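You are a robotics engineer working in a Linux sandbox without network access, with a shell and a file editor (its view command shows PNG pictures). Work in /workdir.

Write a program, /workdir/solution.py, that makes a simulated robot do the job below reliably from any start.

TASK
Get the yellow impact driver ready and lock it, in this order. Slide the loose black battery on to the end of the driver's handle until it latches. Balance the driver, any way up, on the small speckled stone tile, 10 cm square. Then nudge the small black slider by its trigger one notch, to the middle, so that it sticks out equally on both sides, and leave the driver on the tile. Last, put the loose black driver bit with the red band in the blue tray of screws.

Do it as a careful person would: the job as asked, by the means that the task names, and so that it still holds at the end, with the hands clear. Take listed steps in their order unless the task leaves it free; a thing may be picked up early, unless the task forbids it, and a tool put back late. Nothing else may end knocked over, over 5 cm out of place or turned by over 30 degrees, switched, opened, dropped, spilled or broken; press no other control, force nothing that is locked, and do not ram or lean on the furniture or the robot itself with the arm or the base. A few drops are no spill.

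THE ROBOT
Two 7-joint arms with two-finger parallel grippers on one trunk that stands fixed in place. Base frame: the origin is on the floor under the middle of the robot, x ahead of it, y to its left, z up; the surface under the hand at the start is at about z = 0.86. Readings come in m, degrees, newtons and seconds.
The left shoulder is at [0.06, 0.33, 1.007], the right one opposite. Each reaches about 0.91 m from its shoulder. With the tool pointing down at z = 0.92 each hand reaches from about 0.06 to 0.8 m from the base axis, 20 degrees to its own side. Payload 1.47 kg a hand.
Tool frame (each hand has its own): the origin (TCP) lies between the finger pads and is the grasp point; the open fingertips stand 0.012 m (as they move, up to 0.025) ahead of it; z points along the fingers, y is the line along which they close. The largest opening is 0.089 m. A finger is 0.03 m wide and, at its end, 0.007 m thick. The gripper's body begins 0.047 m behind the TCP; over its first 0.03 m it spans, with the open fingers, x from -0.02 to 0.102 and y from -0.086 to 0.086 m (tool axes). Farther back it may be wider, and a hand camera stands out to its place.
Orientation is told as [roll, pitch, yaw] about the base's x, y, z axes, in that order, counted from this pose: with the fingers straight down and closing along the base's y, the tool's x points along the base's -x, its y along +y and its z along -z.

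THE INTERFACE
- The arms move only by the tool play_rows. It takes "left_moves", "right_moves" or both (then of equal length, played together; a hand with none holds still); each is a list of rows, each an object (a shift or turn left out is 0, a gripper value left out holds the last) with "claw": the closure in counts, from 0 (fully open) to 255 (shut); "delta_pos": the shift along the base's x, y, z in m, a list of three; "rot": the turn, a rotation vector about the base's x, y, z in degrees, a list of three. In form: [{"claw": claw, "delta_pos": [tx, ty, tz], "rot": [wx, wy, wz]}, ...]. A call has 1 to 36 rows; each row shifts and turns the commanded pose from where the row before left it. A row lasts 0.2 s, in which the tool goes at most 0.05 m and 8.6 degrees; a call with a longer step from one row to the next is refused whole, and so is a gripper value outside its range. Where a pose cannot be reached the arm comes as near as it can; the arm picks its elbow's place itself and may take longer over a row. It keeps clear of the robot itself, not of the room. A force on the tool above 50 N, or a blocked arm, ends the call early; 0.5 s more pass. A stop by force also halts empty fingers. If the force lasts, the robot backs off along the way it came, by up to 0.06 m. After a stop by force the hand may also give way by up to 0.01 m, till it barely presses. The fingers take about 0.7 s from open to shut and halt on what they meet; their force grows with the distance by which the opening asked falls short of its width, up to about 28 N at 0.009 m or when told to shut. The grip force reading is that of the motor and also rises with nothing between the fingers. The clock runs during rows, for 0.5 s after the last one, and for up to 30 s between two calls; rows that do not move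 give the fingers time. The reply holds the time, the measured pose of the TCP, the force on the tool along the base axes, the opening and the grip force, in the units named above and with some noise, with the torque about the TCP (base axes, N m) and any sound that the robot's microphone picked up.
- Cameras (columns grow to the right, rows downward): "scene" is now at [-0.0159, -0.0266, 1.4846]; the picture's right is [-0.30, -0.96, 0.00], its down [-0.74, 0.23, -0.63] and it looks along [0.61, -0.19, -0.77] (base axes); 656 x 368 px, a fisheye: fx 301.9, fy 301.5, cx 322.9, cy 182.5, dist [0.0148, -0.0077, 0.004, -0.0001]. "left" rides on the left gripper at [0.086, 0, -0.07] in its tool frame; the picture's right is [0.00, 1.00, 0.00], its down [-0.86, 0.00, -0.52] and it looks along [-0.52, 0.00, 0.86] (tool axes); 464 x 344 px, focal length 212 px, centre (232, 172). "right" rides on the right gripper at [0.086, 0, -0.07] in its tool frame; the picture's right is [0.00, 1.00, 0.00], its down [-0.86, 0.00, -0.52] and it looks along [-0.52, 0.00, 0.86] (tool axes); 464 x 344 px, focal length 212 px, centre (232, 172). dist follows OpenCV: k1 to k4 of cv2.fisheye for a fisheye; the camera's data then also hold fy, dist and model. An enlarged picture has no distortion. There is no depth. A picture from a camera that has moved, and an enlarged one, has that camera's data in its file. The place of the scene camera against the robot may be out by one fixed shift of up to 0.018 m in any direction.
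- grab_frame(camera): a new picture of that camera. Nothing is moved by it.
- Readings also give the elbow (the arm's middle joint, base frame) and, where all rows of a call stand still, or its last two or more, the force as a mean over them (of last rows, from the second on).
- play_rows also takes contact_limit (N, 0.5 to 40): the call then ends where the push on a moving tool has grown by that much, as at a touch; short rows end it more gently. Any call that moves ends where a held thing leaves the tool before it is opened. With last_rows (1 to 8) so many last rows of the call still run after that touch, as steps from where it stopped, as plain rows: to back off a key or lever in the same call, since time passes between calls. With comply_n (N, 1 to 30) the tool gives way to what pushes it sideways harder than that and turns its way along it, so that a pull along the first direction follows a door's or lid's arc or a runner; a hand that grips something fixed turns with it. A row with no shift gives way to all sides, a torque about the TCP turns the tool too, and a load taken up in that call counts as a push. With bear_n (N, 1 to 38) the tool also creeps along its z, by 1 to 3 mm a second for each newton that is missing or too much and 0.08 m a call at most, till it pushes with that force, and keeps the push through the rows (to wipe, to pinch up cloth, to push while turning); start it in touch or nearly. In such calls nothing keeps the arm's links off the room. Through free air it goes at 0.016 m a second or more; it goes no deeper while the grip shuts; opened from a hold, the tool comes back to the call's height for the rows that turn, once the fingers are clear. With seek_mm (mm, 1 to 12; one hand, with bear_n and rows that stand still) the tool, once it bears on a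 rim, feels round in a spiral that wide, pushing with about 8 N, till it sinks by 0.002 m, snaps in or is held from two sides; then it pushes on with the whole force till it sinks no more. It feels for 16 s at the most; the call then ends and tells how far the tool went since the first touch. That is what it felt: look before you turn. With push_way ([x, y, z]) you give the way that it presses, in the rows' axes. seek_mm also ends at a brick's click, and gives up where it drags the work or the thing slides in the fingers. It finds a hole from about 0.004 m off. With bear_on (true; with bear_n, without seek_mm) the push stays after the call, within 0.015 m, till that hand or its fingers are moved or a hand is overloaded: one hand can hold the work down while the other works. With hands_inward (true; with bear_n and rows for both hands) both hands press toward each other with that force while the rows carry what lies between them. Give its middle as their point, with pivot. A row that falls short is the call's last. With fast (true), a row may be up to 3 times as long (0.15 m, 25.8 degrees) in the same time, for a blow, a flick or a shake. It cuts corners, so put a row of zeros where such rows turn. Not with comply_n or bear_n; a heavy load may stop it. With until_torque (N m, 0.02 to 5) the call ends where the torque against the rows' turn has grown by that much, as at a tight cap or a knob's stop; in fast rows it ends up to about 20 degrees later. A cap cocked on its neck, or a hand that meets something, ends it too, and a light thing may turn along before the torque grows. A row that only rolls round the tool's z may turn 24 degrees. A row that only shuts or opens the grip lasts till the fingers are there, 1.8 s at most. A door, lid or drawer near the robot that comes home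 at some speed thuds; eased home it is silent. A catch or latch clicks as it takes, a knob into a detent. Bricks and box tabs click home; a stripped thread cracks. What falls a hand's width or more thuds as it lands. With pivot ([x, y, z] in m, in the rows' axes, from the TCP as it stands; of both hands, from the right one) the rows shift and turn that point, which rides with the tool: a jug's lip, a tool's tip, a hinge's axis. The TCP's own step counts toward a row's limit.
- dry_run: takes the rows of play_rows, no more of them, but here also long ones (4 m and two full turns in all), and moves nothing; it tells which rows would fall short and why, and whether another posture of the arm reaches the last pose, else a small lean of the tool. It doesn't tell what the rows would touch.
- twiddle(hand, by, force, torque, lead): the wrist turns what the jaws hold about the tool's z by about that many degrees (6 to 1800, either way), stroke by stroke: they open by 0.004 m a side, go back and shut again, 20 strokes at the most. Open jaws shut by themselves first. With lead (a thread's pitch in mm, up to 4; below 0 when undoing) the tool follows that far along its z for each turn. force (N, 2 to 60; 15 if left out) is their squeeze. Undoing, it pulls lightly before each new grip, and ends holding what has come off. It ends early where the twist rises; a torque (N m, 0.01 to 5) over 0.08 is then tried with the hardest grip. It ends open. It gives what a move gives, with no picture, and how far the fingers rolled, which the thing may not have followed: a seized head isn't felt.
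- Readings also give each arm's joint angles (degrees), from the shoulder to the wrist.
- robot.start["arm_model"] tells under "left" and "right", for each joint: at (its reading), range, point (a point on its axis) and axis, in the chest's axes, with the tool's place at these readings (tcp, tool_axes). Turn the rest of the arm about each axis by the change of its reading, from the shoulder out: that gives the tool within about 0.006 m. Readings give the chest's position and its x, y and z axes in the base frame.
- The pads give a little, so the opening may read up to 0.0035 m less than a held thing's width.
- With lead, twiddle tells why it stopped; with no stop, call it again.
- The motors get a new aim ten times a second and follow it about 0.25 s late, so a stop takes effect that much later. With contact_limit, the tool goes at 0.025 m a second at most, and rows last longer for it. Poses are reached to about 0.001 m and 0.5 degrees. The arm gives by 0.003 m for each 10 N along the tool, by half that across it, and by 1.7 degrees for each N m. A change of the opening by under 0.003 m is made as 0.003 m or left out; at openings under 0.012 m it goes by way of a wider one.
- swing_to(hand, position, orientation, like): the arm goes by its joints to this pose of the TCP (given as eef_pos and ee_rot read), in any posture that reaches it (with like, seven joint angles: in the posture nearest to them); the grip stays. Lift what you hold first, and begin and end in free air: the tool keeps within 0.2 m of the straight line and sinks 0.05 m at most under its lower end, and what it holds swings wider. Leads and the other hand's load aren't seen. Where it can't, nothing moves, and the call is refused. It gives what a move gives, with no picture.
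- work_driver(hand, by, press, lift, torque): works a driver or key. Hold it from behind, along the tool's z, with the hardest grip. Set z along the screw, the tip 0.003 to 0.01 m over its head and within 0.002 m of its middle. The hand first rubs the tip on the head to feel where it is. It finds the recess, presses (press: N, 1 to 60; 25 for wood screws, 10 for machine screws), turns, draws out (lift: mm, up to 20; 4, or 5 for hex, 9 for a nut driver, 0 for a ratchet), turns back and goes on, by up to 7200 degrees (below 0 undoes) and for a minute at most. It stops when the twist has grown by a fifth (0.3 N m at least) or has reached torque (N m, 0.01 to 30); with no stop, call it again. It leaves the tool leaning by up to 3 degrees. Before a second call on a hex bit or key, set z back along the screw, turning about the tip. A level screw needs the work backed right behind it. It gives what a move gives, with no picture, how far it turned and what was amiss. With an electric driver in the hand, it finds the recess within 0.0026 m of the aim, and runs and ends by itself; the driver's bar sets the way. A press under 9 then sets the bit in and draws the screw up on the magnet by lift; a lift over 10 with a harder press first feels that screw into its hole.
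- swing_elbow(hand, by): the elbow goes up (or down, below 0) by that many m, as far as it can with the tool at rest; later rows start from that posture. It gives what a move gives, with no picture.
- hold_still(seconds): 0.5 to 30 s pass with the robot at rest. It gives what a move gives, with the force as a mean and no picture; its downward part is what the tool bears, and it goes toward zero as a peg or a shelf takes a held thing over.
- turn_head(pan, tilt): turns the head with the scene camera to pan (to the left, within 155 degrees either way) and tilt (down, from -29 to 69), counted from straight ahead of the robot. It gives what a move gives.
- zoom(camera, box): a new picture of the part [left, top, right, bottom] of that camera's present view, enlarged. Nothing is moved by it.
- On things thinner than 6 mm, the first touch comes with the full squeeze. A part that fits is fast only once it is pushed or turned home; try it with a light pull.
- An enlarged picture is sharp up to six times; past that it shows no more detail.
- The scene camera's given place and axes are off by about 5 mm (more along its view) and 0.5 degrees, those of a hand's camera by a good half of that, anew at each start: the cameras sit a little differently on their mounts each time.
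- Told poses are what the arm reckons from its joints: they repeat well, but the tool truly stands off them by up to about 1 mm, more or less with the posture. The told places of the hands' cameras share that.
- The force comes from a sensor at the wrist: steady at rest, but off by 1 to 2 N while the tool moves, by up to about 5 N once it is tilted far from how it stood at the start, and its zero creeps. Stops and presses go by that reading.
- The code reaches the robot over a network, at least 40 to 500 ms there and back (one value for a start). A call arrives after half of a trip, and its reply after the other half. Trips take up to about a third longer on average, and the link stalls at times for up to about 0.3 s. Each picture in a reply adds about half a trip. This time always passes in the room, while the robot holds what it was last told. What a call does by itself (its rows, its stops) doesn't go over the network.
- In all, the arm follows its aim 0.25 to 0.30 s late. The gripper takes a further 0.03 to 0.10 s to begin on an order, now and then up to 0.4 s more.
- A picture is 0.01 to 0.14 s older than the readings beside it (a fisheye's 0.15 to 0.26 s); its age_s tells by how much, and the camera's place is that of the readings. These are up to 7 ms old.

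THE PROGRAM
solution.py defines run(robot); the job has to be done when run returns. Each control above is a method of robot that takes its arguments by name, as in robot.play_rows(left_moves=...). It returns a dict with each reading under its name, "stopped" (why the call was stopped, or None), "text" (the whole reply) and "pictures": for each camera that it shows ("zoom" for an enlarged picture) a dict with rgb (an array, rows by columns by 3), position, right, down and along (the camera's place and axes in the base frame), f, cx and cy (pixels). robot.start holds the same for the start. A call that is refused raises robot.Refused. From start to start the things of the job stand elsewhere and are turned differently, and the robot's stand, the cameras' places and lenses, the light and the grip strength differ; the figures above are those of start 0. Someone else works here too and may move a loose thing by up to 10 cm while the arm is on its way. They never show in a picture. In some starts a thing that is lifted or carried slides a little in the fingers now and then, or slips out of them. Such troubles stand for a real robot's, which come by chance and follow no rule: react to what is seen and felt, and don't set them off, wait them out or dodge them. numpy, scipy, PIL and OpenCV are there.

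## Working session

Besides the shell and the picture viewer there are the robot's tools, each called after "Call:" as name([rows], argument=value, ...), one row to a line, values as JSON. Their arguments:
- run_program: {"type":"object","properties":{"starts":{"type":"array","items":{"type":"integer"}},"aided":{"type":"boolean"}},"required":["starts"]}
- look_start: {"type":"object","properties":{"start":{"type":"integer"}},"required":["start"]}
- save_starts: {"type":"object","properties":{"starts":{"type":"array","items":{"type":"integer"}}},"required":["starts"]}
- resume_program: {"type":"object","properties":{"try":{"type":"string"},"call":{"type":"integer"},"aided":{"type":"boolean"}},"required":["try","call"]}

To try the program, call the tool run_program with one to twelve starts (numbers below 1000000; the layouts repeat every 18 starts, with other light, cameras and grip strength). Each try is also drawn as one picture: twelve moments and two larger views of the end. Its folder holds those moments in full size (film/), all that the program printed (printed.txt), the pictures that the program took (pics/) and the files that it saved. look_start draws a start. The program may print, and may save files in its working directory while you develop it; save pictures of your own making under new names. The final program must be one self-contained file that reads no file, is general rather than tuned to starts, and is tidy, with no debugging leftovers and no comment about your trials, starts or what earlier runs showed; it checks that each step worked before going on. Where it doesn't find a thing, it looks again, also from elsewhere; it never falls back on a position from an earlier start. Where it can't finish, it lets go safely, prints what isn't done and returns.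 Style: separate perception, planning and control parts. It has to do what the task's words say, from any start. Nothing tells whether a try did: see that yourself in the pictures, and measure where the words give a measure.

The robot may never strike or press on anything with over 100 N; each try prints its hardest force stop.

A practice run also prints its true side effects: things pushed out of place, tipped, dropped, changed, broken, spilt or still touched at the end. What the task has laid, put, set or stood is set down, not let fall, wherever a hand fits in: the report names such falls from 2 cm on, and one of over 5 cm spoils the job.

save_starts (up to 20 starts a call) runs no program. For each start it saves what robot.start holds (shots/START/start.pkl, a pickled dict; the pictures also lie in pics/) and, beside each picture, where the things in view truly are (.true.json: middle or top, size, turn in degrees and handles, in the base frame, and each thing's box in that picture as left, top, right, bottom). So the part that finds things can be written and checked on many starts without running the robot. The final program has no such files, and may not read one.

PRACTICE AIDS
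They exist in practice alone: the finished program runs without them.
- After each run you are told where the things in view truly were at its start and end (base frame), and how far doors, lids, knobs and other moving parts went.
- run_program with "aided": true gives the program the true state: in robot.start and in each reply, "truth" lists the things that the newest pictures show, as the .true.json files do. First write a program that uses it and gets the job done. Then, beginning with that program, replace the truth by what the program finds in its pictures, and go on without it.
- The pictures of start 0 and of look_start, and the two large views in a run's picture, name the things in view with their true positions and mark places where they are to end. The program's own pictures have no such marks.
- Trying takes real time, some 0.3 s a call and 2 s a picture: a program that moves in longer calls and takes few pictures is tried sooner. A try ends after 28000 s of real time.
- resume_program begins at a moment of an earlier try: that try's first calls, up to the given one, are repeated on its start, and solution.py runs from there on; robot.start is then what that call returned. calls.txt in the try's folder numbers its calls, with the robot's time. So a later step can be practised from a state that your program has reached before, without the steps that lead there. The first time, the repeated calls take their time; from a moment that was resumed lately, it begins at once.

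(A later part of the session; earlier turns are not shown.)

View /workdir/dev/m1.png

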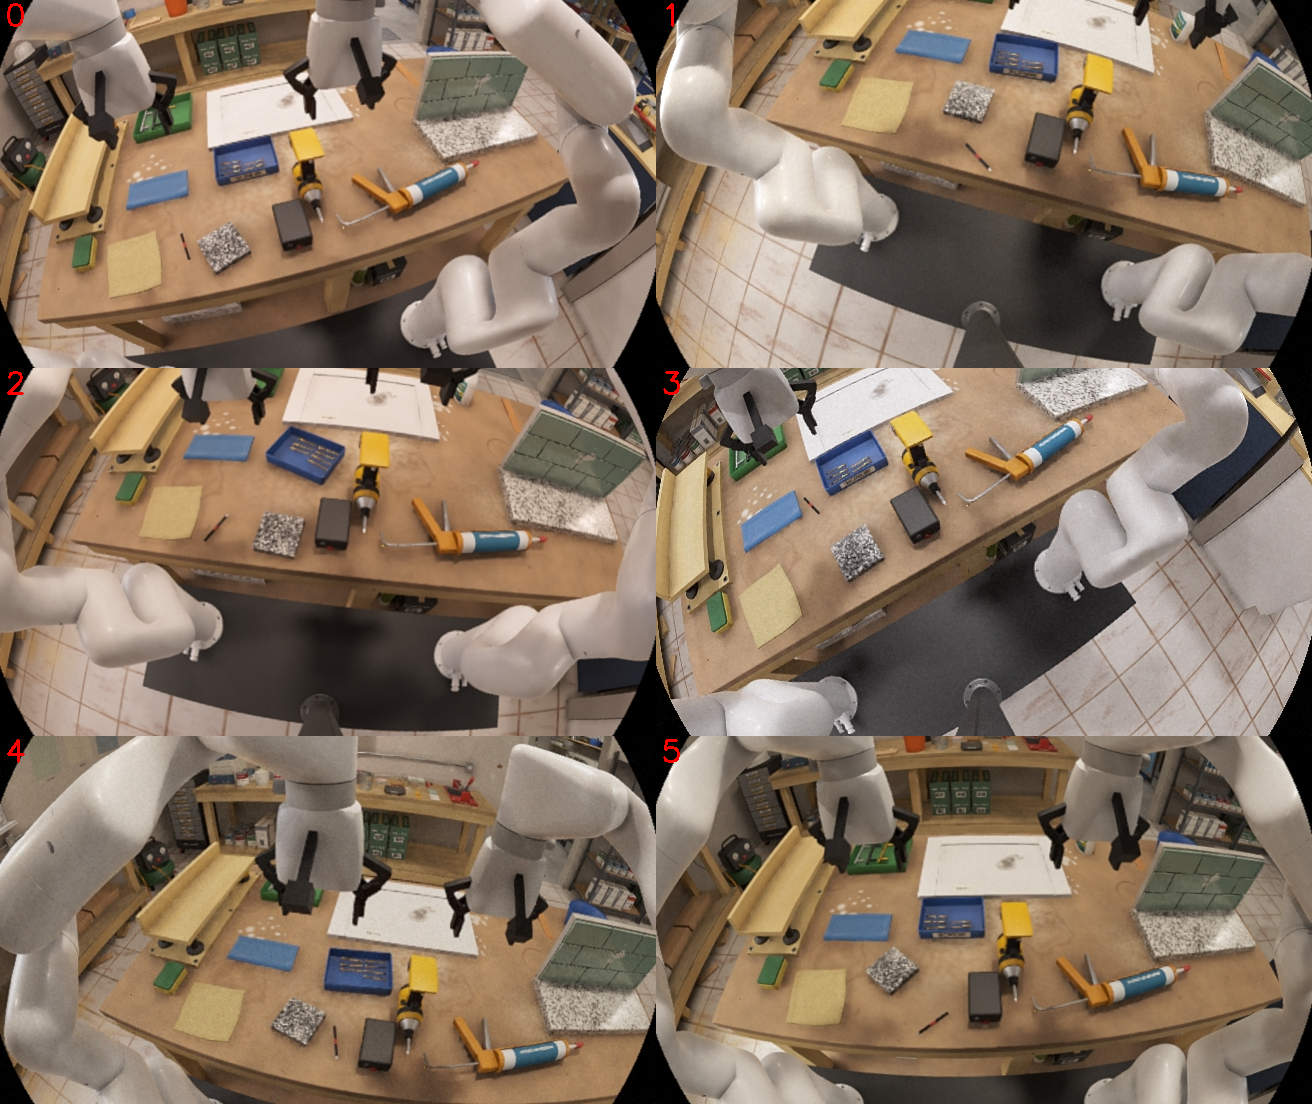

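View /workdir/dev/m2.png

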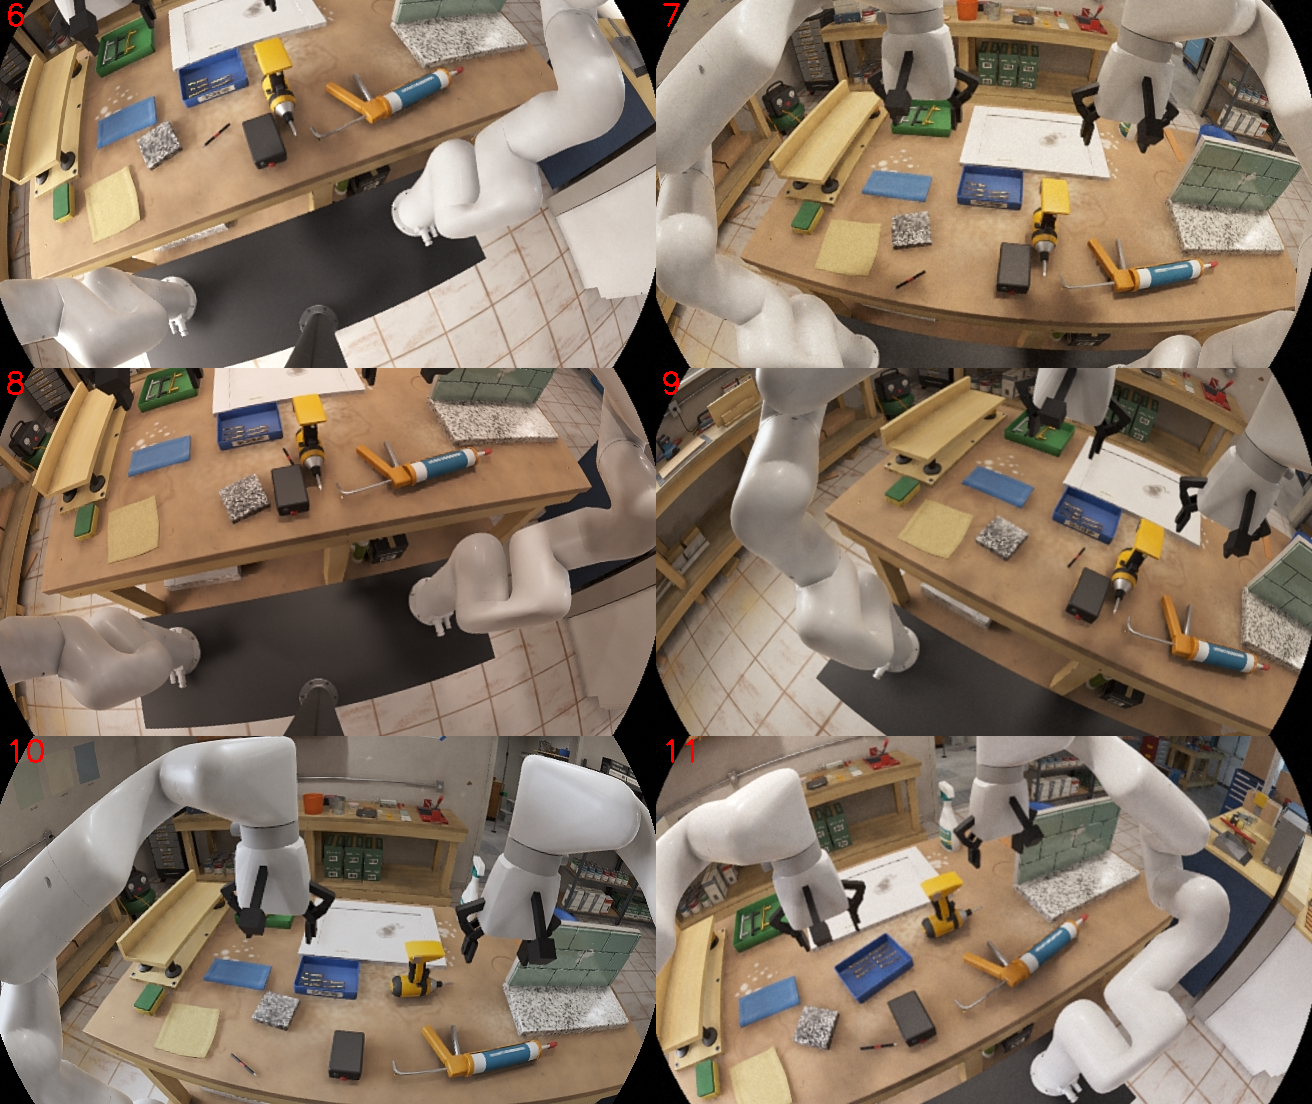

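View /workdir/dev/m3.png

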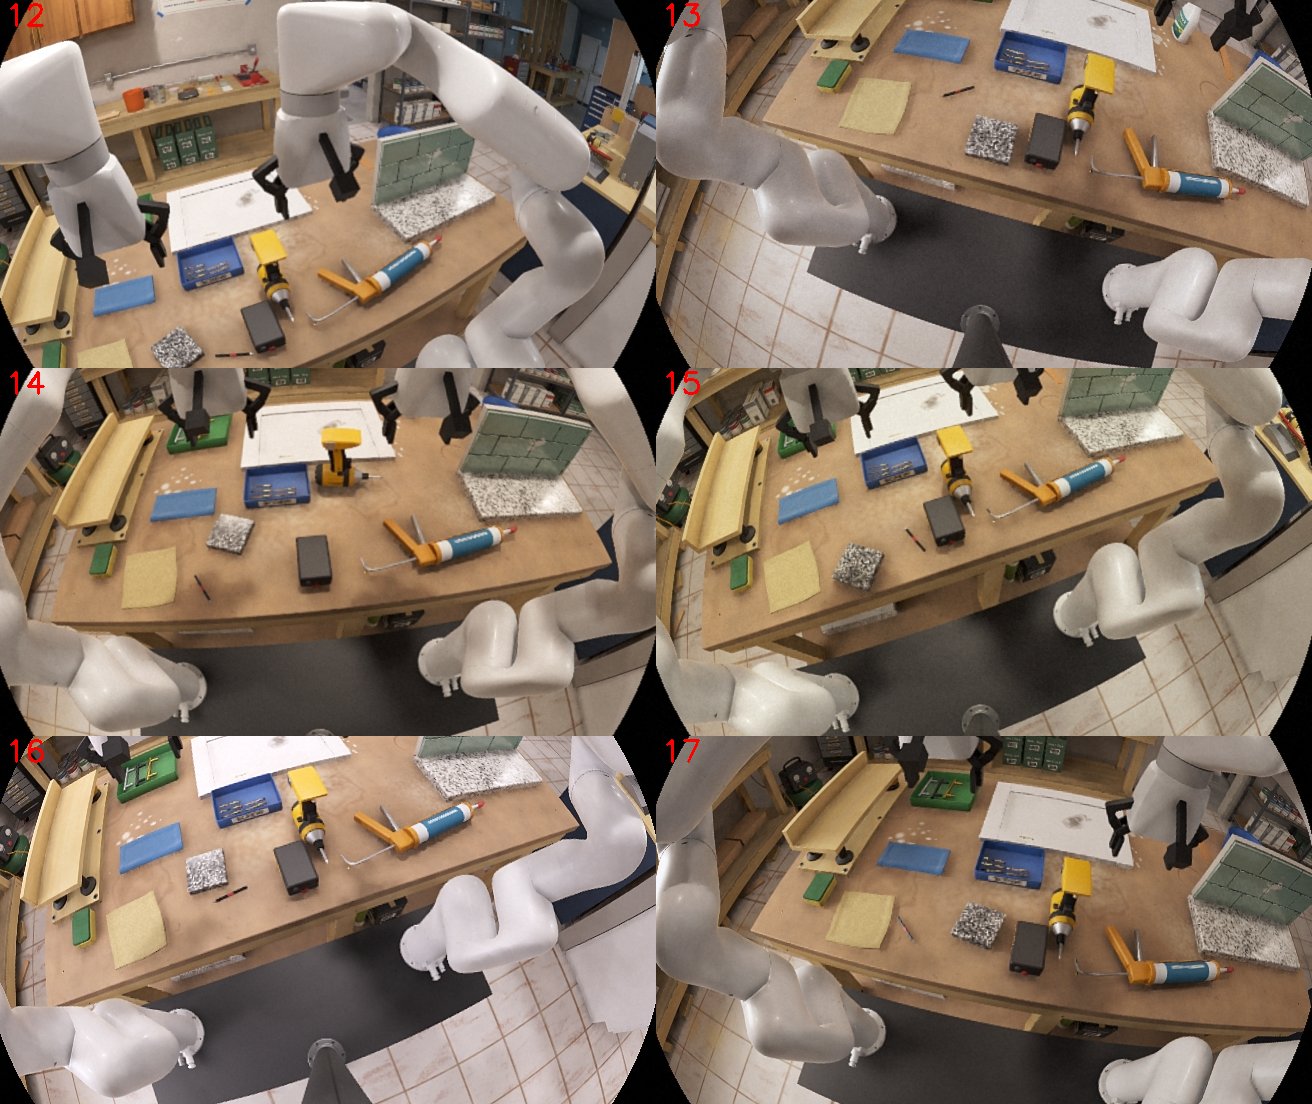

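```bash
cd /workdir; cat > dev/lib0.py <<'E'
import numpy as np, cv2, pickle
from scipy.spatial.transform import Rotation as Rot
R0=np.diag([-1.,1,-1])
def rpy2R(r): return Rot.from_euler('xyz',r,degrees=True).as_matrix()@R0
def R2rpy(R): return Rot.from_matrix(R@R0).as_euler('xyz',degrees=True)
def unit(v): v=np.asarray(v,float); return v/np.linalg.norm(v)
def frame(z,y):
    z=unit(z); y=np.asarray(y,float); y=unit(y-z*(y@z)); return np.column_stack([np.cross(y,z),y,z])
CAMP=np.array([0.086,0,-0.07]); CAMA=unit([-0.516,0,0.857]); CAMD=unit([-0.857,0,-0.516])
def cam_pose(eye,target,right):
    a=unit(np.asarray(target)-eye); r=np.asarray(right,float); r=unit(r-a*(r@a)); d=np.cross(a,r)
    Rc=np.column_stack([r,d,a]); Rt=np.column_stack([[0,1,0],CAMD,CAMA])
    R=Rc@Rt.T
    return np.asarray(eye)-R@CAMP,R
def project(p,P):
    d=np.atleast_2d(P)-p['position']
    x,y,z=d@p['right'],d@p['down'],d@p['along']
    if p.get('model')=='fisheye':
        r=np.hypot(x,y); th=np.arctan2(r,z); k=p['dist']
        td=th*(1+k[0]*th**2+k[1]*th**4+k[2]*th**6+k[3]*th**8)
        return np.column_stack([p['cx']+p['f']*td*x/r,p['cy']+p['fy']*td*y/r])
    return np.column_stack([p['cx']+p['f']*x/z,p['cy']+p['f']*y/z])
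class Bot:
    def __init__(s,robot):
        s.r=robot; s.last=robot.start; s.n=0
        s.cmd={h:s.meas(h) for h in('left','right')}
    def meas(s,h): return np.array(s.last[h+'_eef_pos'],float),rpy2R(s.last[h+'_ee_rot'])
    def rows(s,h,p,R=None,claw=None,step=0.045,ang=8,hold=0):
        p0,Ra=s.cmd[h]; R=Ra if R is None else R
        w=Rot.from_matrix(R@Ra.T).as_rotvec(degrees=True); d=np.asarray(p)-p0
        n=max(1,int(np.ceil(max(np.linalg.norm(d)/step,np.linalg.norm(w)/ang))))
        rows=[{'delta_pos':(d/n).tolist(),'rot':(w/n).tolist()} for i in range(n)]+[{'delta_pos':[0,0,0]} for i in range(hold)]
        if claw is not None: rows[0]['claw']=claw
        return rows,R
    def move(s,h,p,R=None,claw=None,step=0.045,ang=8,hold=0,**kw):
        rows,R=s.rows(h,p,R,claw,step,ang,hold)
        for i in range(0,len(rows),36):
            s.last=s.r.play_rows(**{h+'_moves':rows[i:i+36]},**kw)
            if s.last['stopped']: break
        s.cmd[h]=(np.asarray(p,float),R)
        m=s.meas(h); e=np.linalg.norm(m[0]-p); ea=np.degrees(Rot.from_matrix(m[1]@R.T).magnitude())
        print('move',h,np.round(p,4),np.round(R2rpy(R),1),'err %.4f %.1f'%(e,ea),'F',s.last[h+'_contact_force'],'M',s.last[h+'_moment'],'w',s.last[h+'_width'],'t',s.last['time_s'],s.last['stopped'], list(s.last['pictures']))
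        if s.last['stopped'] or e>0.005 or ea>2: print(s.last['text']); s.cmd[h]=m
        return s.last
    def swing(s,h,p,R,like=None):
        kw={} if like is None else {'like':like}
        s.last=s.r.swing_to(hand=h,position=list(map(float,p)),orientation=R2rpy(R).tolist(),**kw)
        s.cmd[h]=s.meas(h); print('swing',h,s.last[h+'_eef_pos'],s.last[h+'_joint angles'],s.last['stopped'])
    def zoom(s,cam,P,half,name):
        p=s.r.grab_frame(camera=cam)['pictures'][cam]
        u,v=project(p,P)[0]; H,W=p['rgb'].shape[:2]
        hw=half; hh=half*H/W
        u=np.clip(u,hw,W-hw); v=np.clip(v,hh,H-hh)
        z=s.r.zoom(camera=cam,box=[int(u-hw),int(v-hh),int(u+hw),int(v+hh)])
        zp=z['pictures']['zoom']
        print(name,zp['rgb'].shape,{k:v for k,v in zp.items() if k!='rgb'})
        pickle.dump((p,zp),open(name+'.pkl','wb'))
        cv2.imwrite(name+'.png',zp['rgb'][...,::-1])
        return zp
E
cat dev/lib0.py > solution.py; cat >> solution.py <<'E'
def run(robot):
    b=Bot(robot)
    D=np.array([0.44,-0.15,0.95]); B=np.array([0.365,-0.08,0.883])
    b.zoom('scene',D,80,'z_scene')
    b.zoom('right',D,80,'z_right')
    b.zoom('left',D,100,'z_left')
    b.move('left',[0.35,0.3,1.2])
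    # front view with right hand
    p,R=cam_pose(np.array([0.2,-0.15,1.2]),[0.44,-0.15,0.98],[0,1,0])
    b.move('right',p+[0,0,0.05],R); 
    b.zoom('right',[0.46,-0.15,1.02],70,'z_front')
    b.move('right',[0.3,-0.35,1.25],R0)
    # side view with left hand
    p,R=cam_pose(np.array([0.45,0.15,1.0]),[0.45,-0.15,0.96],[1,0,0])
    print(p,R)
    p,R=cam_pose(np.array([0.45,0.2,1.05]),[0.45,-0.15,0.96],[-1,0,0])
    print(p,R)
    print(robot.dry_run(left_moves=b.rows('left',p,R)[0])['text'])
    b.move('left',p+[0,0,0.15],R)
    b.move('left',p,R)
    b.zoom('left',[0.45,-0.15,0.95],100,'z_side')
    b.zoom('left',[0.46,-0.15,1.02],45,'z_side_foot')
    b.zoom('left',B,60,'z_side_batt')
E
```

```text
(no output)
```

Call:
run_program(starts=[0], aided=true)

```text
start 0: the program ran to its end; ended at 14 s after 20 calls; force stops 0; side effects: none; picture: runs/002_start0/film.png
truly, at the start (base frame, m): yellow impact driver middle [0.44, -0.15, 0.948], turned 180.0 degrees; black countertop sample middle [0.356, 0.093, 0.87], turned 111.0 degrees; yellow impact driver direction slider middle [0.469, -0.146, 0.918], slid to 0.004 (shut -0.004, open 0.004); driver bit middle [0.388, 0.194, 0.864], turned 13.0 degrees; screw tray middle [0.62, 0.0, 0.877], turned -90.0 degrees; yellow impact driver trigger middle [0.448, -0.15, 0.938], slid to -0.0 (shut 0.0, open 0.008); yellow impact driver battery middle [0.365, -0.08, 0.883], turned -180.0 degrees; caulking gun trigger middle [0.425, -0.354, 0.878], turned to -0.0 degrees (shut 0.0, open 20.0); caulking gun middle [0.413, -0.412, 0.881], turned 10.0 degrees; tack cloth middle [0.368, 0.347, 0.863], its own corners [[0.44, 0.436, 0.864], [0.283, 0.419, 0.863], [0.298, 0.262, 0.863],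 [0.454, 0.279, 0.864]], 100% lying open; cabinet screw middle [0.591, 0.049, 0.868], turned -88.0 degrees
truly, at the end (base frame, m): yellow impact driver middle [0.44, -0.15, 0.948], turned 180.0 degrees; black countertop sample middle [0.356, 0.093, 0.87], turned 111.0 degrees; yellow impact driver direction slider middle [0.469, -0.146, 0.918], slid to 0.004 (shut -0.004, open 0.004); driver bit middle [0.388, 0.194, 0.864], turned 13.0 degrees; screw tray middle [0.62, 0.0, 0.877], turned -90.0 degrees; cabinet screw middle [0.591, 0.049, 0.868], turned -88.0 degrees; cabinet screw middle [0.612, 0.047, 0.868], turned -94.0 degrees; cabinet screw middle [0.632, 0.047, 0.868], turned -96.0 degrees; yellow impact driver battery middle [0.365, -0.08, 0.883], turned -180.0 degrees; microfiber cloth middle [0.601, 0.28, 0.866], its own corners [[0.651, 0.381, 0.863], [0.648, 0.38, 0.869], [0.645, 0.181, 0.869], [0.649, 0.181, 0.863]], 52% lying open; yellow impact driver trigger middle [0.448, -0.15, 0.938], slid to -0.0 (shut 0.0, open 0.008); tack cloth middle [0.368, 0.347, 0.863], its own corners [[0.44, 0.436, 0.864], [0.283, 0.419, 0.863], [0.298, 0.262, 0.863], [0.454, 0.279, 0.864]], 100% lying open; shipping label middle [0.738, -0.03, 0.88], turned -90.0 degrees; caulking gun middle [0.413, -0.412, 0.881], turned 10.0 degrees; caulking gun trigger middle [0.425, -0.354, 0.878], turned to -0.0 degrees (shut 0.0, open 20.0)
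truly, parts that move: yellow impact driver direction slider slides from -4 (shut) to 4 (open) mm: 4 at the start, 4 to 4 on the way, 4 at the end; yellow impact driver trigger slides from 0 (shut) to 8 (open) mm: -0 at the start, -0 to -0 on the way, -0 at the end; caulking gun trigger turns from 0 (shut) to 20 (open) degrees: -0 at the start, -0 to -0 on the way, -0 at the end; yellow impact driver battery gauge button slides from 0 (shut) to 3 (open) mm: -0 at the start, -0 to -0 on the way, -0 at the end; yellow impact driver battery release catch slides from 0 (shut) to 3 (open) mm: -0 at the start, -0 to -0 on the way, -0 at the end
 1.2873]), 'right': array([-2.e-04,  1.e+00, -1.e-04]), 'down': array([8.567e-01, 2.000e-04, 5.158e-01]), 'along': array([ 5.158e-01,  1.000e-04, -8.567e-01]), 'f': 613.3, 'cx': 182.9, 'cy': 205.2, 'age_s': 0.045}
z_left (344, 464, 3) {'position': array([0.2814, 0.1374, 1.3069]), 'right': array([-6.e-04,  1.e+00, -4.e-04]), 'down': array([8.566e-01, 8.000e-04, 5.158e-01]), 'along': array([ 5.158e-01, -1.000e-04, -8.566e-01]), 'f': 492.2, 'cx': 538.2, 'cy': 234.6, 'age_s': 0.042}
move left [0.35 0.3  1.2 ] [0. 0. 0.] err 0.0005 0.0 F [0.0, -0.2, 0.1] M [0.03, -0.01, 0.0] w 0.0889 t 3.3 None []
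move right [ 0.3023 -0.15    1.2072] [  0.  -16.4   0. ] err 0.0005 0.2 F [-0.1, 0.2, -0.3] M [-0.03, -0.02, -0.01] w 0.0889 t 4.6 None []
z_front (344, 464, 3) {'position': array([ 0.1995, -0.1509,  1.2502]), 'right': array([2.2e-03, 1.0e+00, 4.0e-04]), 'down': array([ 0.6748, -0.0018,  0.738 ]), 'along': array([ 0.738 , -0.0013, -0.6748]), 'f': 701.8, 'cx': 228.7, 'cy': 162.1, 'age_s': 0.042}
move right [ 0.3  -0.35  1.25] [0. 0. 0.] err 0.0009 0.5 F [0.0, 0.3, -0.1] M [-0.04, 0.01, 0.0] w 0.0889 t 6.6 None []
[0.45       0.04162073 1.02345066] [[ 0.          1.          0.        ]
 [ 0.6245178   0.         -0.78101057]
 [-0.78101057  0.         -0.6245178 ]]
[0.45       0.10831404 0.98763266] [[ 0.         -1.          0.        ]
 [ 0.28621331  0.         -0.95816593]
 [ 0.95816593  0.          0.28621331]]
every row is in reach
move left [0.45   0.1083 1.1376] [180.   73.4 -90. ] err 0.0007 0.1 F [0.1, -0.7, -0.2] M [-0.07, 0.01, -0.03] w 0.0889 t 11.6 None []
move left [0.45   0.1083 0.9876] [180.   73.4 -90. ] err 0.0001 0.1 F [0.2, -0.1, -0.4] M [-0.05, 0.01, -0.03] w 0.0889 t 13.0 None []
z_side (344, 464, 3) {'position': array([0.4509, 0.2007, 1.0501]), 'right': array([-1.0e+00,  7.0e-04,  2.1e-03]), 'down': array([-0.0019,  0.2505, -0.9681]), 'along': array([-0.0013, -0.9681, -0.2505]), 'f': 492.2, 'cx': 232.0, 'cy': 160.4, 'age_s': 0.029}
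z_side_foot (344, 464, 3) {'position': array([0.4508, 0.2006, 1.0503]), 'right': array([-1.0e+00,  8.0e-04,  2.3e-03]), 'down': array([-0.002 ,  0.2508, -0.9681]), 'along': array([-0.0014, -0.9681, -0.2508]), 'f': 1089.3, 'cx': 262.8, 'cy': 359.4, 'age_s': 0.033}
z_side_batt (344, 464, 3) {'position': array([0.4508, 0.2006, 1.0504]), 'right': array([-1.0e+00,  8.0e-04,  2.2e-03]), 'down': array([-0.0019,  0.2507, -0.9681]), 'along': array([-0.0014, -0.9681, -0.2507]), 'f': 820.1, 'cx': 11.7, 'cy': -65.7, 'age_s': 0.046}
```

```bash
cd /workdir; ls -R runs/002_start0; cat runs/002_start0/calls.txt; cat runs/002_start0/printed.txt | head -5
```

```text
runs/002_start0:
calls.txt
film
film.png
pics
printed.txt
solution.py
z_front.pkl
z_front.png
z_left.pkl
z_left.png
z_right.pkl
z_right.png
z_scene.pkl
z_scene.png
z_side.pkl
z_side.png
z_side_batt.pkl
z_side_batt.png
z_side_foot.pkl
z_side_foot.png

runs/002_start0/film:
00_0s.png
01_0s.png
02_0s.png
03_0s.png
04_0s.png
05_7s.png
06_7s.png
07_13s.png
08_13s.png
09_13s.png
10_14s.png
11_14s.png

runs/002_start0/pics:
000_left.json
000_left.png
000_right.json
000_right.png
000_scene.json
000_scene.png
001_scene.json
001_scene.png
002_zoom.json
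002_zoom.png
003_right.json
003_right.png
004_zoom.json
004_zoom.png
005_left.json
005_left.png
006_zoom.json
006_zoom.png
009_right.json
009_right.png
010_zoom.json
010_zoom.png
017_left.json
017_left.png
018_zoom.json
018_zoom.png
019_left.json
019_left.png
020_zoom.json
020_zoom.png
021_left.json
021_left.png
022_zoom.json
022_zoom.png
1 0.1 s grab_frame
2 0.3 s zoom
3 0.5 s grab_frame
4 0.6 s zoom
5 0.8 s grab_frame
6 1.0 s zoom
7 3.3 s play_rows
8 4.6 s play_rows
9 4.7 s grab_frame
10 4.9 s zoom
11 6.6 s play_rows
12 6.7 s dry_run
13 11.6 s play_rows
14 13.0 s play_rows
15 13.1 s grab_frame
16 13.3 s zoom
17 13.5 s grab_frame
18 13.7 s zoom
19 13.9 s grab_frame
20 14.1 s zoom
z_scene (656, 656, 3) {'position': array([-0.0159, -0.0266,  1.4846]), 'right': array([-0.2954, -0.9554,  0.    ]), 'down': array([-0.7386,  0.2283, -0.6343]), 'along': array([ 0.606 , -0.1874, -0.7731]), 'f': 1194.7, 'cx': 361.7, 'cy': 375.6, 'age_s': 0.23}
z_right (344, 464, 3) {'position': array([ 0.2604, -0.1813,  1.2873]), 'right': array([-2.e-04,  1.e+00, -1.e-04]), 'down': array([8.567e-01, 2.000e-04, 5.158e-01]), 'along': array([ 5.158e-01,  1.000e-04, -8.567e-01]), 'f': 613.3, 'cx': 182.9, 'cy': 205.2, 'age_s': 0.045}
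z_left (344, 464, 3) {'position': array([0.2814, 0.1374, 1.3069]), 'right': array([-6.e-04,  1.e+00, -4.e-04]), 'down': array([8.566e-01, 8.000e-04, 5.158e-01]), 'along': array([ 5.158e-01, -1.000e-04, -8.566e-01]), 'f': 492.2, 'cx': 538.2, 'cy': 234.6, 'age_s': 0.042}
move left [0.35 0.3  1.2 ] [0. 0. 0.] err 0.0005 0.0 F [0.0, -0.2, 0.1] M [0.03, -0.01, 0.0] w 0.0889 t 3.3 None []
move right [ 0.3023 -0.15    1.2072] [  0.  -16.4   0. ] err 0.0005 0.2 F [-0.1, 0.2, -0.3] M [-0.03, -0.02, -0.01] w 0.0889 t 4.6 None []
```

View /workdir/runs/002_start0/film.png

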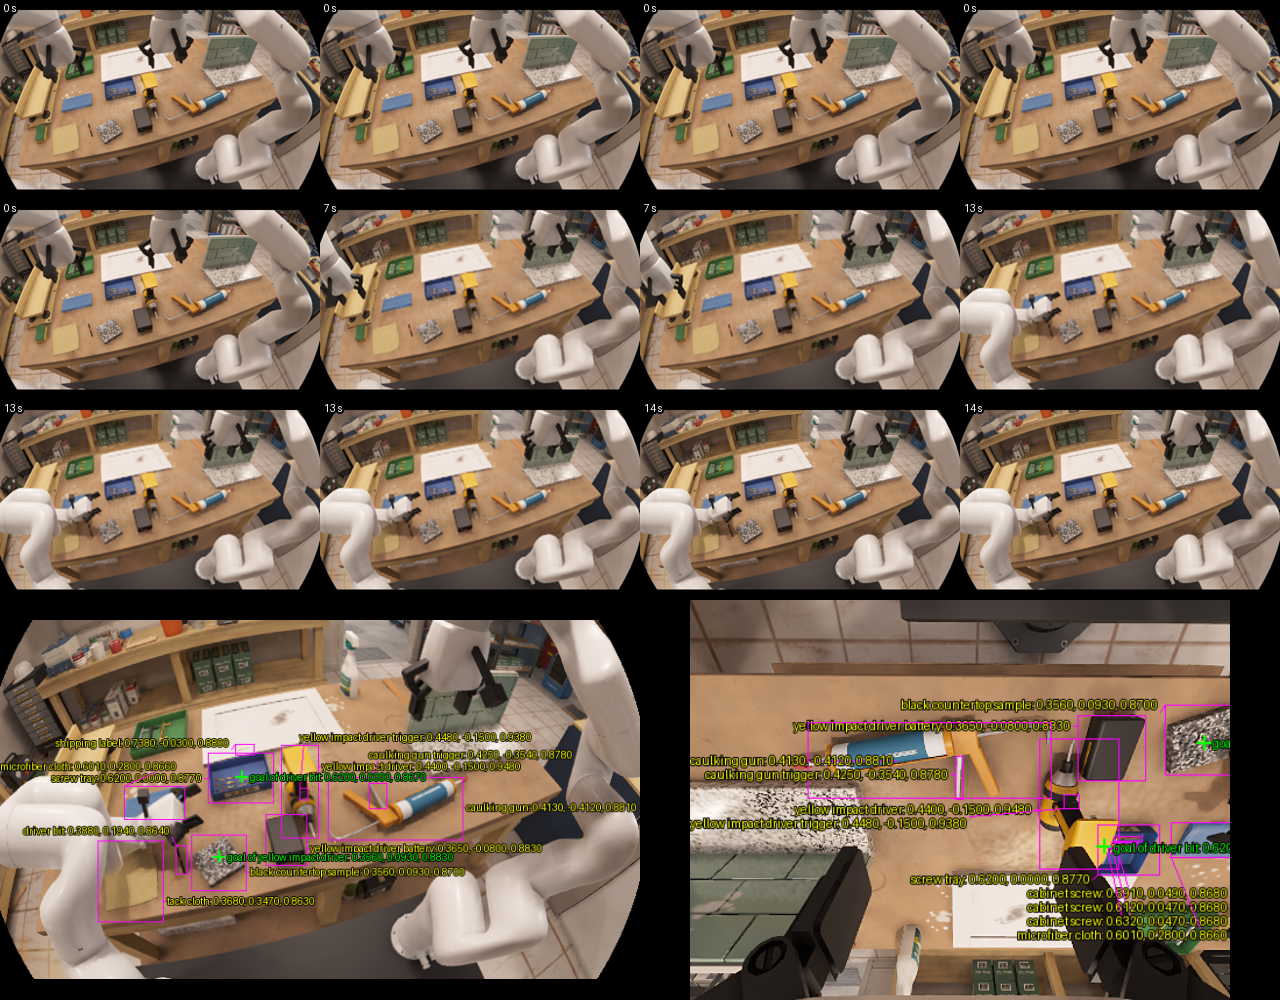

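```bash
cd /workdir; cat > dev/tile.py <<'E'
import sys,cv2,numpy as np
out=sys.argv[1]; nc=int(sys.argv[2]); sc=float(sys.argv[3])
ims=[cv2.imread(f) for f in sys.argv[4:]]
W=int(464*sc);H=int(344*sc)
t=[]
for f,i in zip(sys.argv[4:],ims):
    k=min(W/i.shape[1],H/i.shape[0]); i=cv2.resize(i,None,fx=k,fy=k,interpolation=cv2.INTER_CUBIC if k>1 else cv2.INTER_AREA)
    c=np.zeros((H,W,3),np.uint8); c[:i.shape[0],:i.shape[1]]=i[:H,:W]
    cv2.putText(c,'/'.join(f.split('/')[-3:]).replace('runs/','').replace('pics/',''),(3,12),0,0.4,(0,255,0),1); t.append(c)
while len(t)%nc: t.append(np.zeros((H,W,3),np.uint8))
cv2.imwrite(out,np.vstack([np.hstack(t[i:i+nc]) for i in range(0,len(t),nc)]))
E
R=runs/002_start0; python3 dev/tile.py dev/t.png 2 1.5 $R/z_scene.png $R/z_right.png $R/z_front.png $R/z_side.png $R/z_side_foot.png $R/z_side_batt.png
```

```text
(no output)
```

View /workdir/dev/t.png

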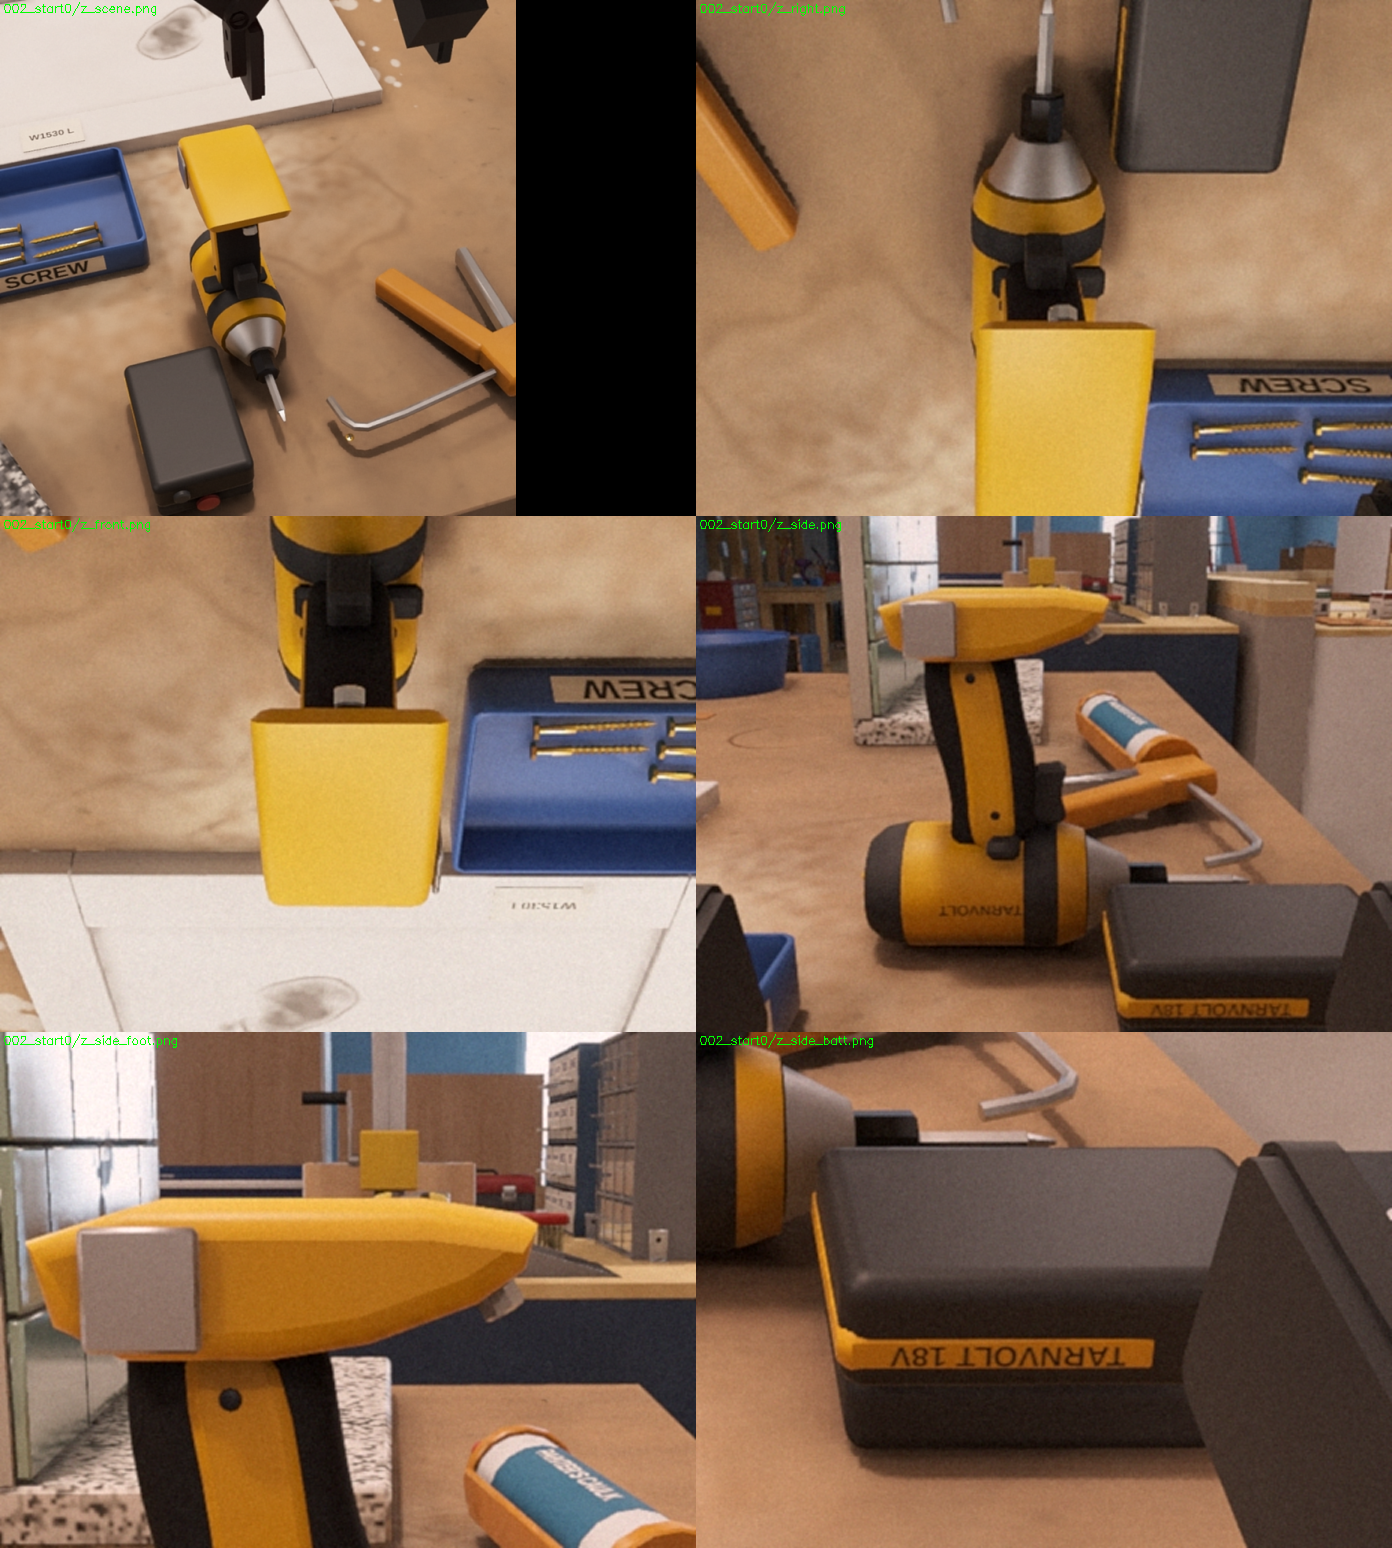

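```bash
cd /workdir; cat > dev/kin.py <<'E'
class Arm:
    def __init__(s,start,h):
        m=start['arm_model'][h]
        s.at=np.array(m['at']); s.lim=np.array(m['range']); s.pt=np.array(m['point'])+start['chest position']
        s.ax=np.array(m['axis']); s.ax/=np.linalg.norm(s.ax,axis=1)[:,None]
        s.tcp=np.array(m['tcp'])+start['chest position']; s.R=np.array(m['tool_axes']).T
    def fk(s,q):
        Rs=Rot.from_rotvec(s.ax*np.radians(q-s.at)[:,None]).as_matrix()
        R=np.eye(3); t=np.zeros(3); P=[];A=[]
        for i in range(7):
            P.append(R@s.pt[i]+t); A.append(R@s.ax[i])
            t=t+R@(s.pt[i]-Rs[i]@s.pt[i]); R=R@Rs[i]
        return R@s.tcp+t,R@s.R,np.array(P),np.array(A)
    def ik(s,p,R,q0,it=80):
        q=np.array(q0,float)
        for k in range(it):
            pp,RR,P,A=s.fk(q)
            e=np.r_[p-pp,0.3*Rot.from_matrix(R@RR.T).as_rotvec()]
            if np.linalg.norm(e)<2e-4: return q,True
            J=np.vstack([np.cross(A,pp-P).T,0.3*A.T])
            dq=np.degrees(J.T@np.linalg.solve(J@J.T+1e-4*np.eye(6),e))
            dq*=min(1,20/np.abs(dq).max())
            q=np.clip(q+dq,s.lim[:,0]+2,s.lim[:,1]-2)
        return q,False
E
cat > dev/t1.py <<'E'
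exec(open('dev/lib0.py').read()); exec(open('dev/kin.py').read())
np.set_printoptions(precision=3,suppress=True,linewidth=200)
st=pickle.load(open('shots/0/start.pkl','rb'))
A={h:Arm(st,h) for h in('left','right')}
def follow(h,p,R):
    a=A[h]; q=a.at.copy(); p0,Ra,_,_=a.fk(q)
    w=Rot.from_matrix(R@Ra.T).as_rotvec()
    for t in np.linspace(0,1,20):
        q,ok=a.ik(p0+t*(p-p0),Rot.from_rotvec(w*t).as_matrix()@Ra,q)
    return q,ok
def show(n,h,p,R):
    q,ok=follow(h,np.array(p),R); print(n,h,ok,q.round(0),'elbow',A[h].fk(q)[2][3],'wrist',A[h].fk(q)[2][5])
c,s=np.cos(np.radians(20)),np.sin(np.radians(20))
show('side camdown','right',[0.48,-0.15,0.975],frame([0,c,-s],[-1,0,0]))
show('side camup','right',[0.48,-0.15,0.975],frame([0,c,-s],[1,0,0]))
show('side camdown','left',[0.48,-0.15,0.975],frame([0,-c,-s],[1,0,0]))
show('side camup','left',[0.48,-0.15,0.975],frame([0,-c,-s],[-1,0,0]))
for h in A:
  show('fwd camdown',h,[0.58,-0.2,0.975],frame([c,0,-s],[0,1,0]))
  for yaw in (-170,-135,-90,-45,0,45,90,135,170):
    show('down %d'%yaw,h,[0.4,-0.0,1.05],rpy2R([0,0,yaw]))
E
python3 dev/t1.py
```

```text
side camdown right False [  97. -114.  -79.  137.  -69.   65. -173.] elbow [ 0.146 -0.593  0.897] wrist [ 0.41  -0.4    1.025]
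side camup right True [  67.   13.  -76.  131.   79.   90. -137.] elbow [ 0.137 -0.279  1.29 ] wrist [ 0.428 -0.363  1.111]
side camdown left False [ 150. -110.  -80.  114.  -90.   38. -173.] elbow [0.327 0.423 0.913] wrist [0.459 0.107 0.991]
side camup left True [  54.   18.  -20.  114.  102.   55. -127.] elbow [0.156 0.228 1.27 ] wrist [0.419 0.066 1.102]
fwd camdown left True [ 66.  38. -13.  85. -83.  47. -64.] elbow [0.16  0.133 1.207] wrist [ 0.359 -0.131  1.09 ]
down -170 left False [ 173.  -94.  -39.   97.  -87.  141. -173.] elbow [0.357 0.333 1.029] wrist [0.433 0.119 1.297]
down -135 left False [ 173.  -92.  -41.   97.  -85.  139. -173.] elbow [0.356 0.332 1.035] wrist [0.429 0.109 1.297]
down -90 left False [ 173.  -87.  -47.   97.  -80.  132. -173.] elbow [0.354 0.328 1.056] wrist [0.409 0.078 1.297]
down -45 left False [  89.   -2.  -44.  105.   -1.   77. -173.] elbow [0.097 0.301 1.301] wrist [0.346 0.054 1.297]
down 0 left True [  60.   -1.  -16.  105.   -0.   77. -136.] elbow [0.094 0.299 1.301] wrist [0.346 0.053 1.297]
down 45 left True [ 56.  -1. -12. 105.  -0.  77. -91.] elbow [0.094 0.299 1.301] wrist [0.346 0.053 1.297]
down 90 left True [ 53.  -1.  -9. 105.  -0.  77. -46.] elbow [0.094 0.298 1.301] wrist [0.346 0.053 1.297]
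down 135 left True [ 50.  -1.  -5. 105.  -0.  77.  -1.] elbow [0.094 0.298 1.301] wrist [0.345 0.053 1.297]
down 170 left True [ 47.  -1.  -3. 105.  -0.  77.  34.] elbow [0.094 0.298 1.301] wrist [0.345 0.053 1.297]
fwd camdown right True [  52.   -7.  -35.  140. -142.   30.  -32.] elbow [ 0.088 -0.342  1.303] wrist [ 0.37 -0.24  1.12]
down -170 right True [ 53.  -1.  -8. 105.  -0.  77.  34.] elbow [ 0.094 -0.298  1.301] wrist [ 0.346 -0.053  1.297]
down -135 right True [ 57.  -1. -12. 105.  -0.  77.  -1.] elbow [ 0.094 -0.298  1.301] wrist [ 0.346 -0.053  1.297]
down -90 right True [ 62.  -1. -18. 105.  -0.  77. -46.] elbow [ 0.095 -0.299  1.301] wrist [ 0.346 -0.053  1.297]
down -45 right True [ 68.  -1. -24. 105.  -1.  77. -90.] elbow [ 0.095 -0.299  1.301] wrist [ 0.346 -0.053  1.297]
down 0 right True [  74.   -1.  -30.  105.   -1.   77. -135.] elbow [ 0.096 -0.3    1.301] wrist [ 0.346 -0.053  1.297]
down 45 right False [ 123.   -5.  -76.  105.   -5.   77. -173.] elbow [ 0.111 -0.315  1.3  ] wrist [ 0.35  -0.057  1.297]
down 90 right False [ 173.  -88.  -47.   97.  -80.  132. -173.] elbow [ 0.354 -0.327  1.056] wrist [ 0.409 -0.078  1.297]
down 135 right False [ 173.  -92.  -41.   97.  -85.  139. -173.] elbow [ 0.356 -0.331  1.035] wrist [ 0.429 -0.109  1.297]
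down 170 right False [ 173.  -94.  -39.   97.  -87.  141. -173.] elbow [ 0.357 -0.333  1.029] wrist [ 0.433 -0.119  1.297]
```

```bash
cd /workdir; cat dev/lib0.py dev/kin.py > solution.py; cat >> solution.py <<'E'
def truth(b,cam='scene'):
    r=b.r.grab_frame(camera=cam)
    T=r['truth']; T=T['things'] if isinstance(T,dict) else T
    for t in T:
        if 'impact' in t['name']: print('   T',{k:v for k,v in t.items() if k not in('box','moves','shut_open')})
def grip(b,h,claw):
    b.last=b.r.play_rows(**{h+'_moves':[{'claw':claw}]})
    print('grip',h,b.last[h+'_width'],b.last[h+'_grasp_force'],b.last[h+'_contact_force'])
def run(robot):
    b=Bot(robot)
    print(type(robot.start['truth']))
    D=np.array([0.44,-0.15,0.95]); B=np.array([0.365,-0.08,0.883])
    b.move('right',[0.4,-0.32,1.2])
    # battery
    Rb=rpy2R([0,0,0])
    b.move('left',[0.35,-0.08,1.12],Rb)
    b.move('left',[0.35,-0.08,0.93],Rb)
    b.zoom('scene',B,80,'a0')
    b.move('left',[0.35,-0.08,0.900],Rb,step=0.01,contact_limit=8)
    grip(b,'left',255)
    print(b.last['text'])
    b.move('left',[0.33,-0.08,1.08],Rb,step=0.03,hold=3)
    print(b.last['text'])
    truth(b)
    c,s=np.cos(np.radians(20)),np.sin(np.radians(20))
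    Rh=frame([0,c,-s],[-1,0,0]); H=np.array([0.48,-0.15,0.975])
    b.swing('right',H-Rh[:,2]*0.1+[0,0,0.1],Rh,like=[67,13,-76,131,79,90,43])
    b.move('right',H-Rh[:,2]*0.1,Rh)
    b.zoom('right',H,230,'a1')
    b.zoom('right',[0.33,-0.08,1.04],100,'a2')
    b.move('right',H,Rh,step=0.02,contact_limit=6)
    grip(b,'right',255)
    truth(b)
    b.zoom('scene',H,100,'a3')
    b.zoom('right',H,230,'a4')
E
```

```text
(no output)
```

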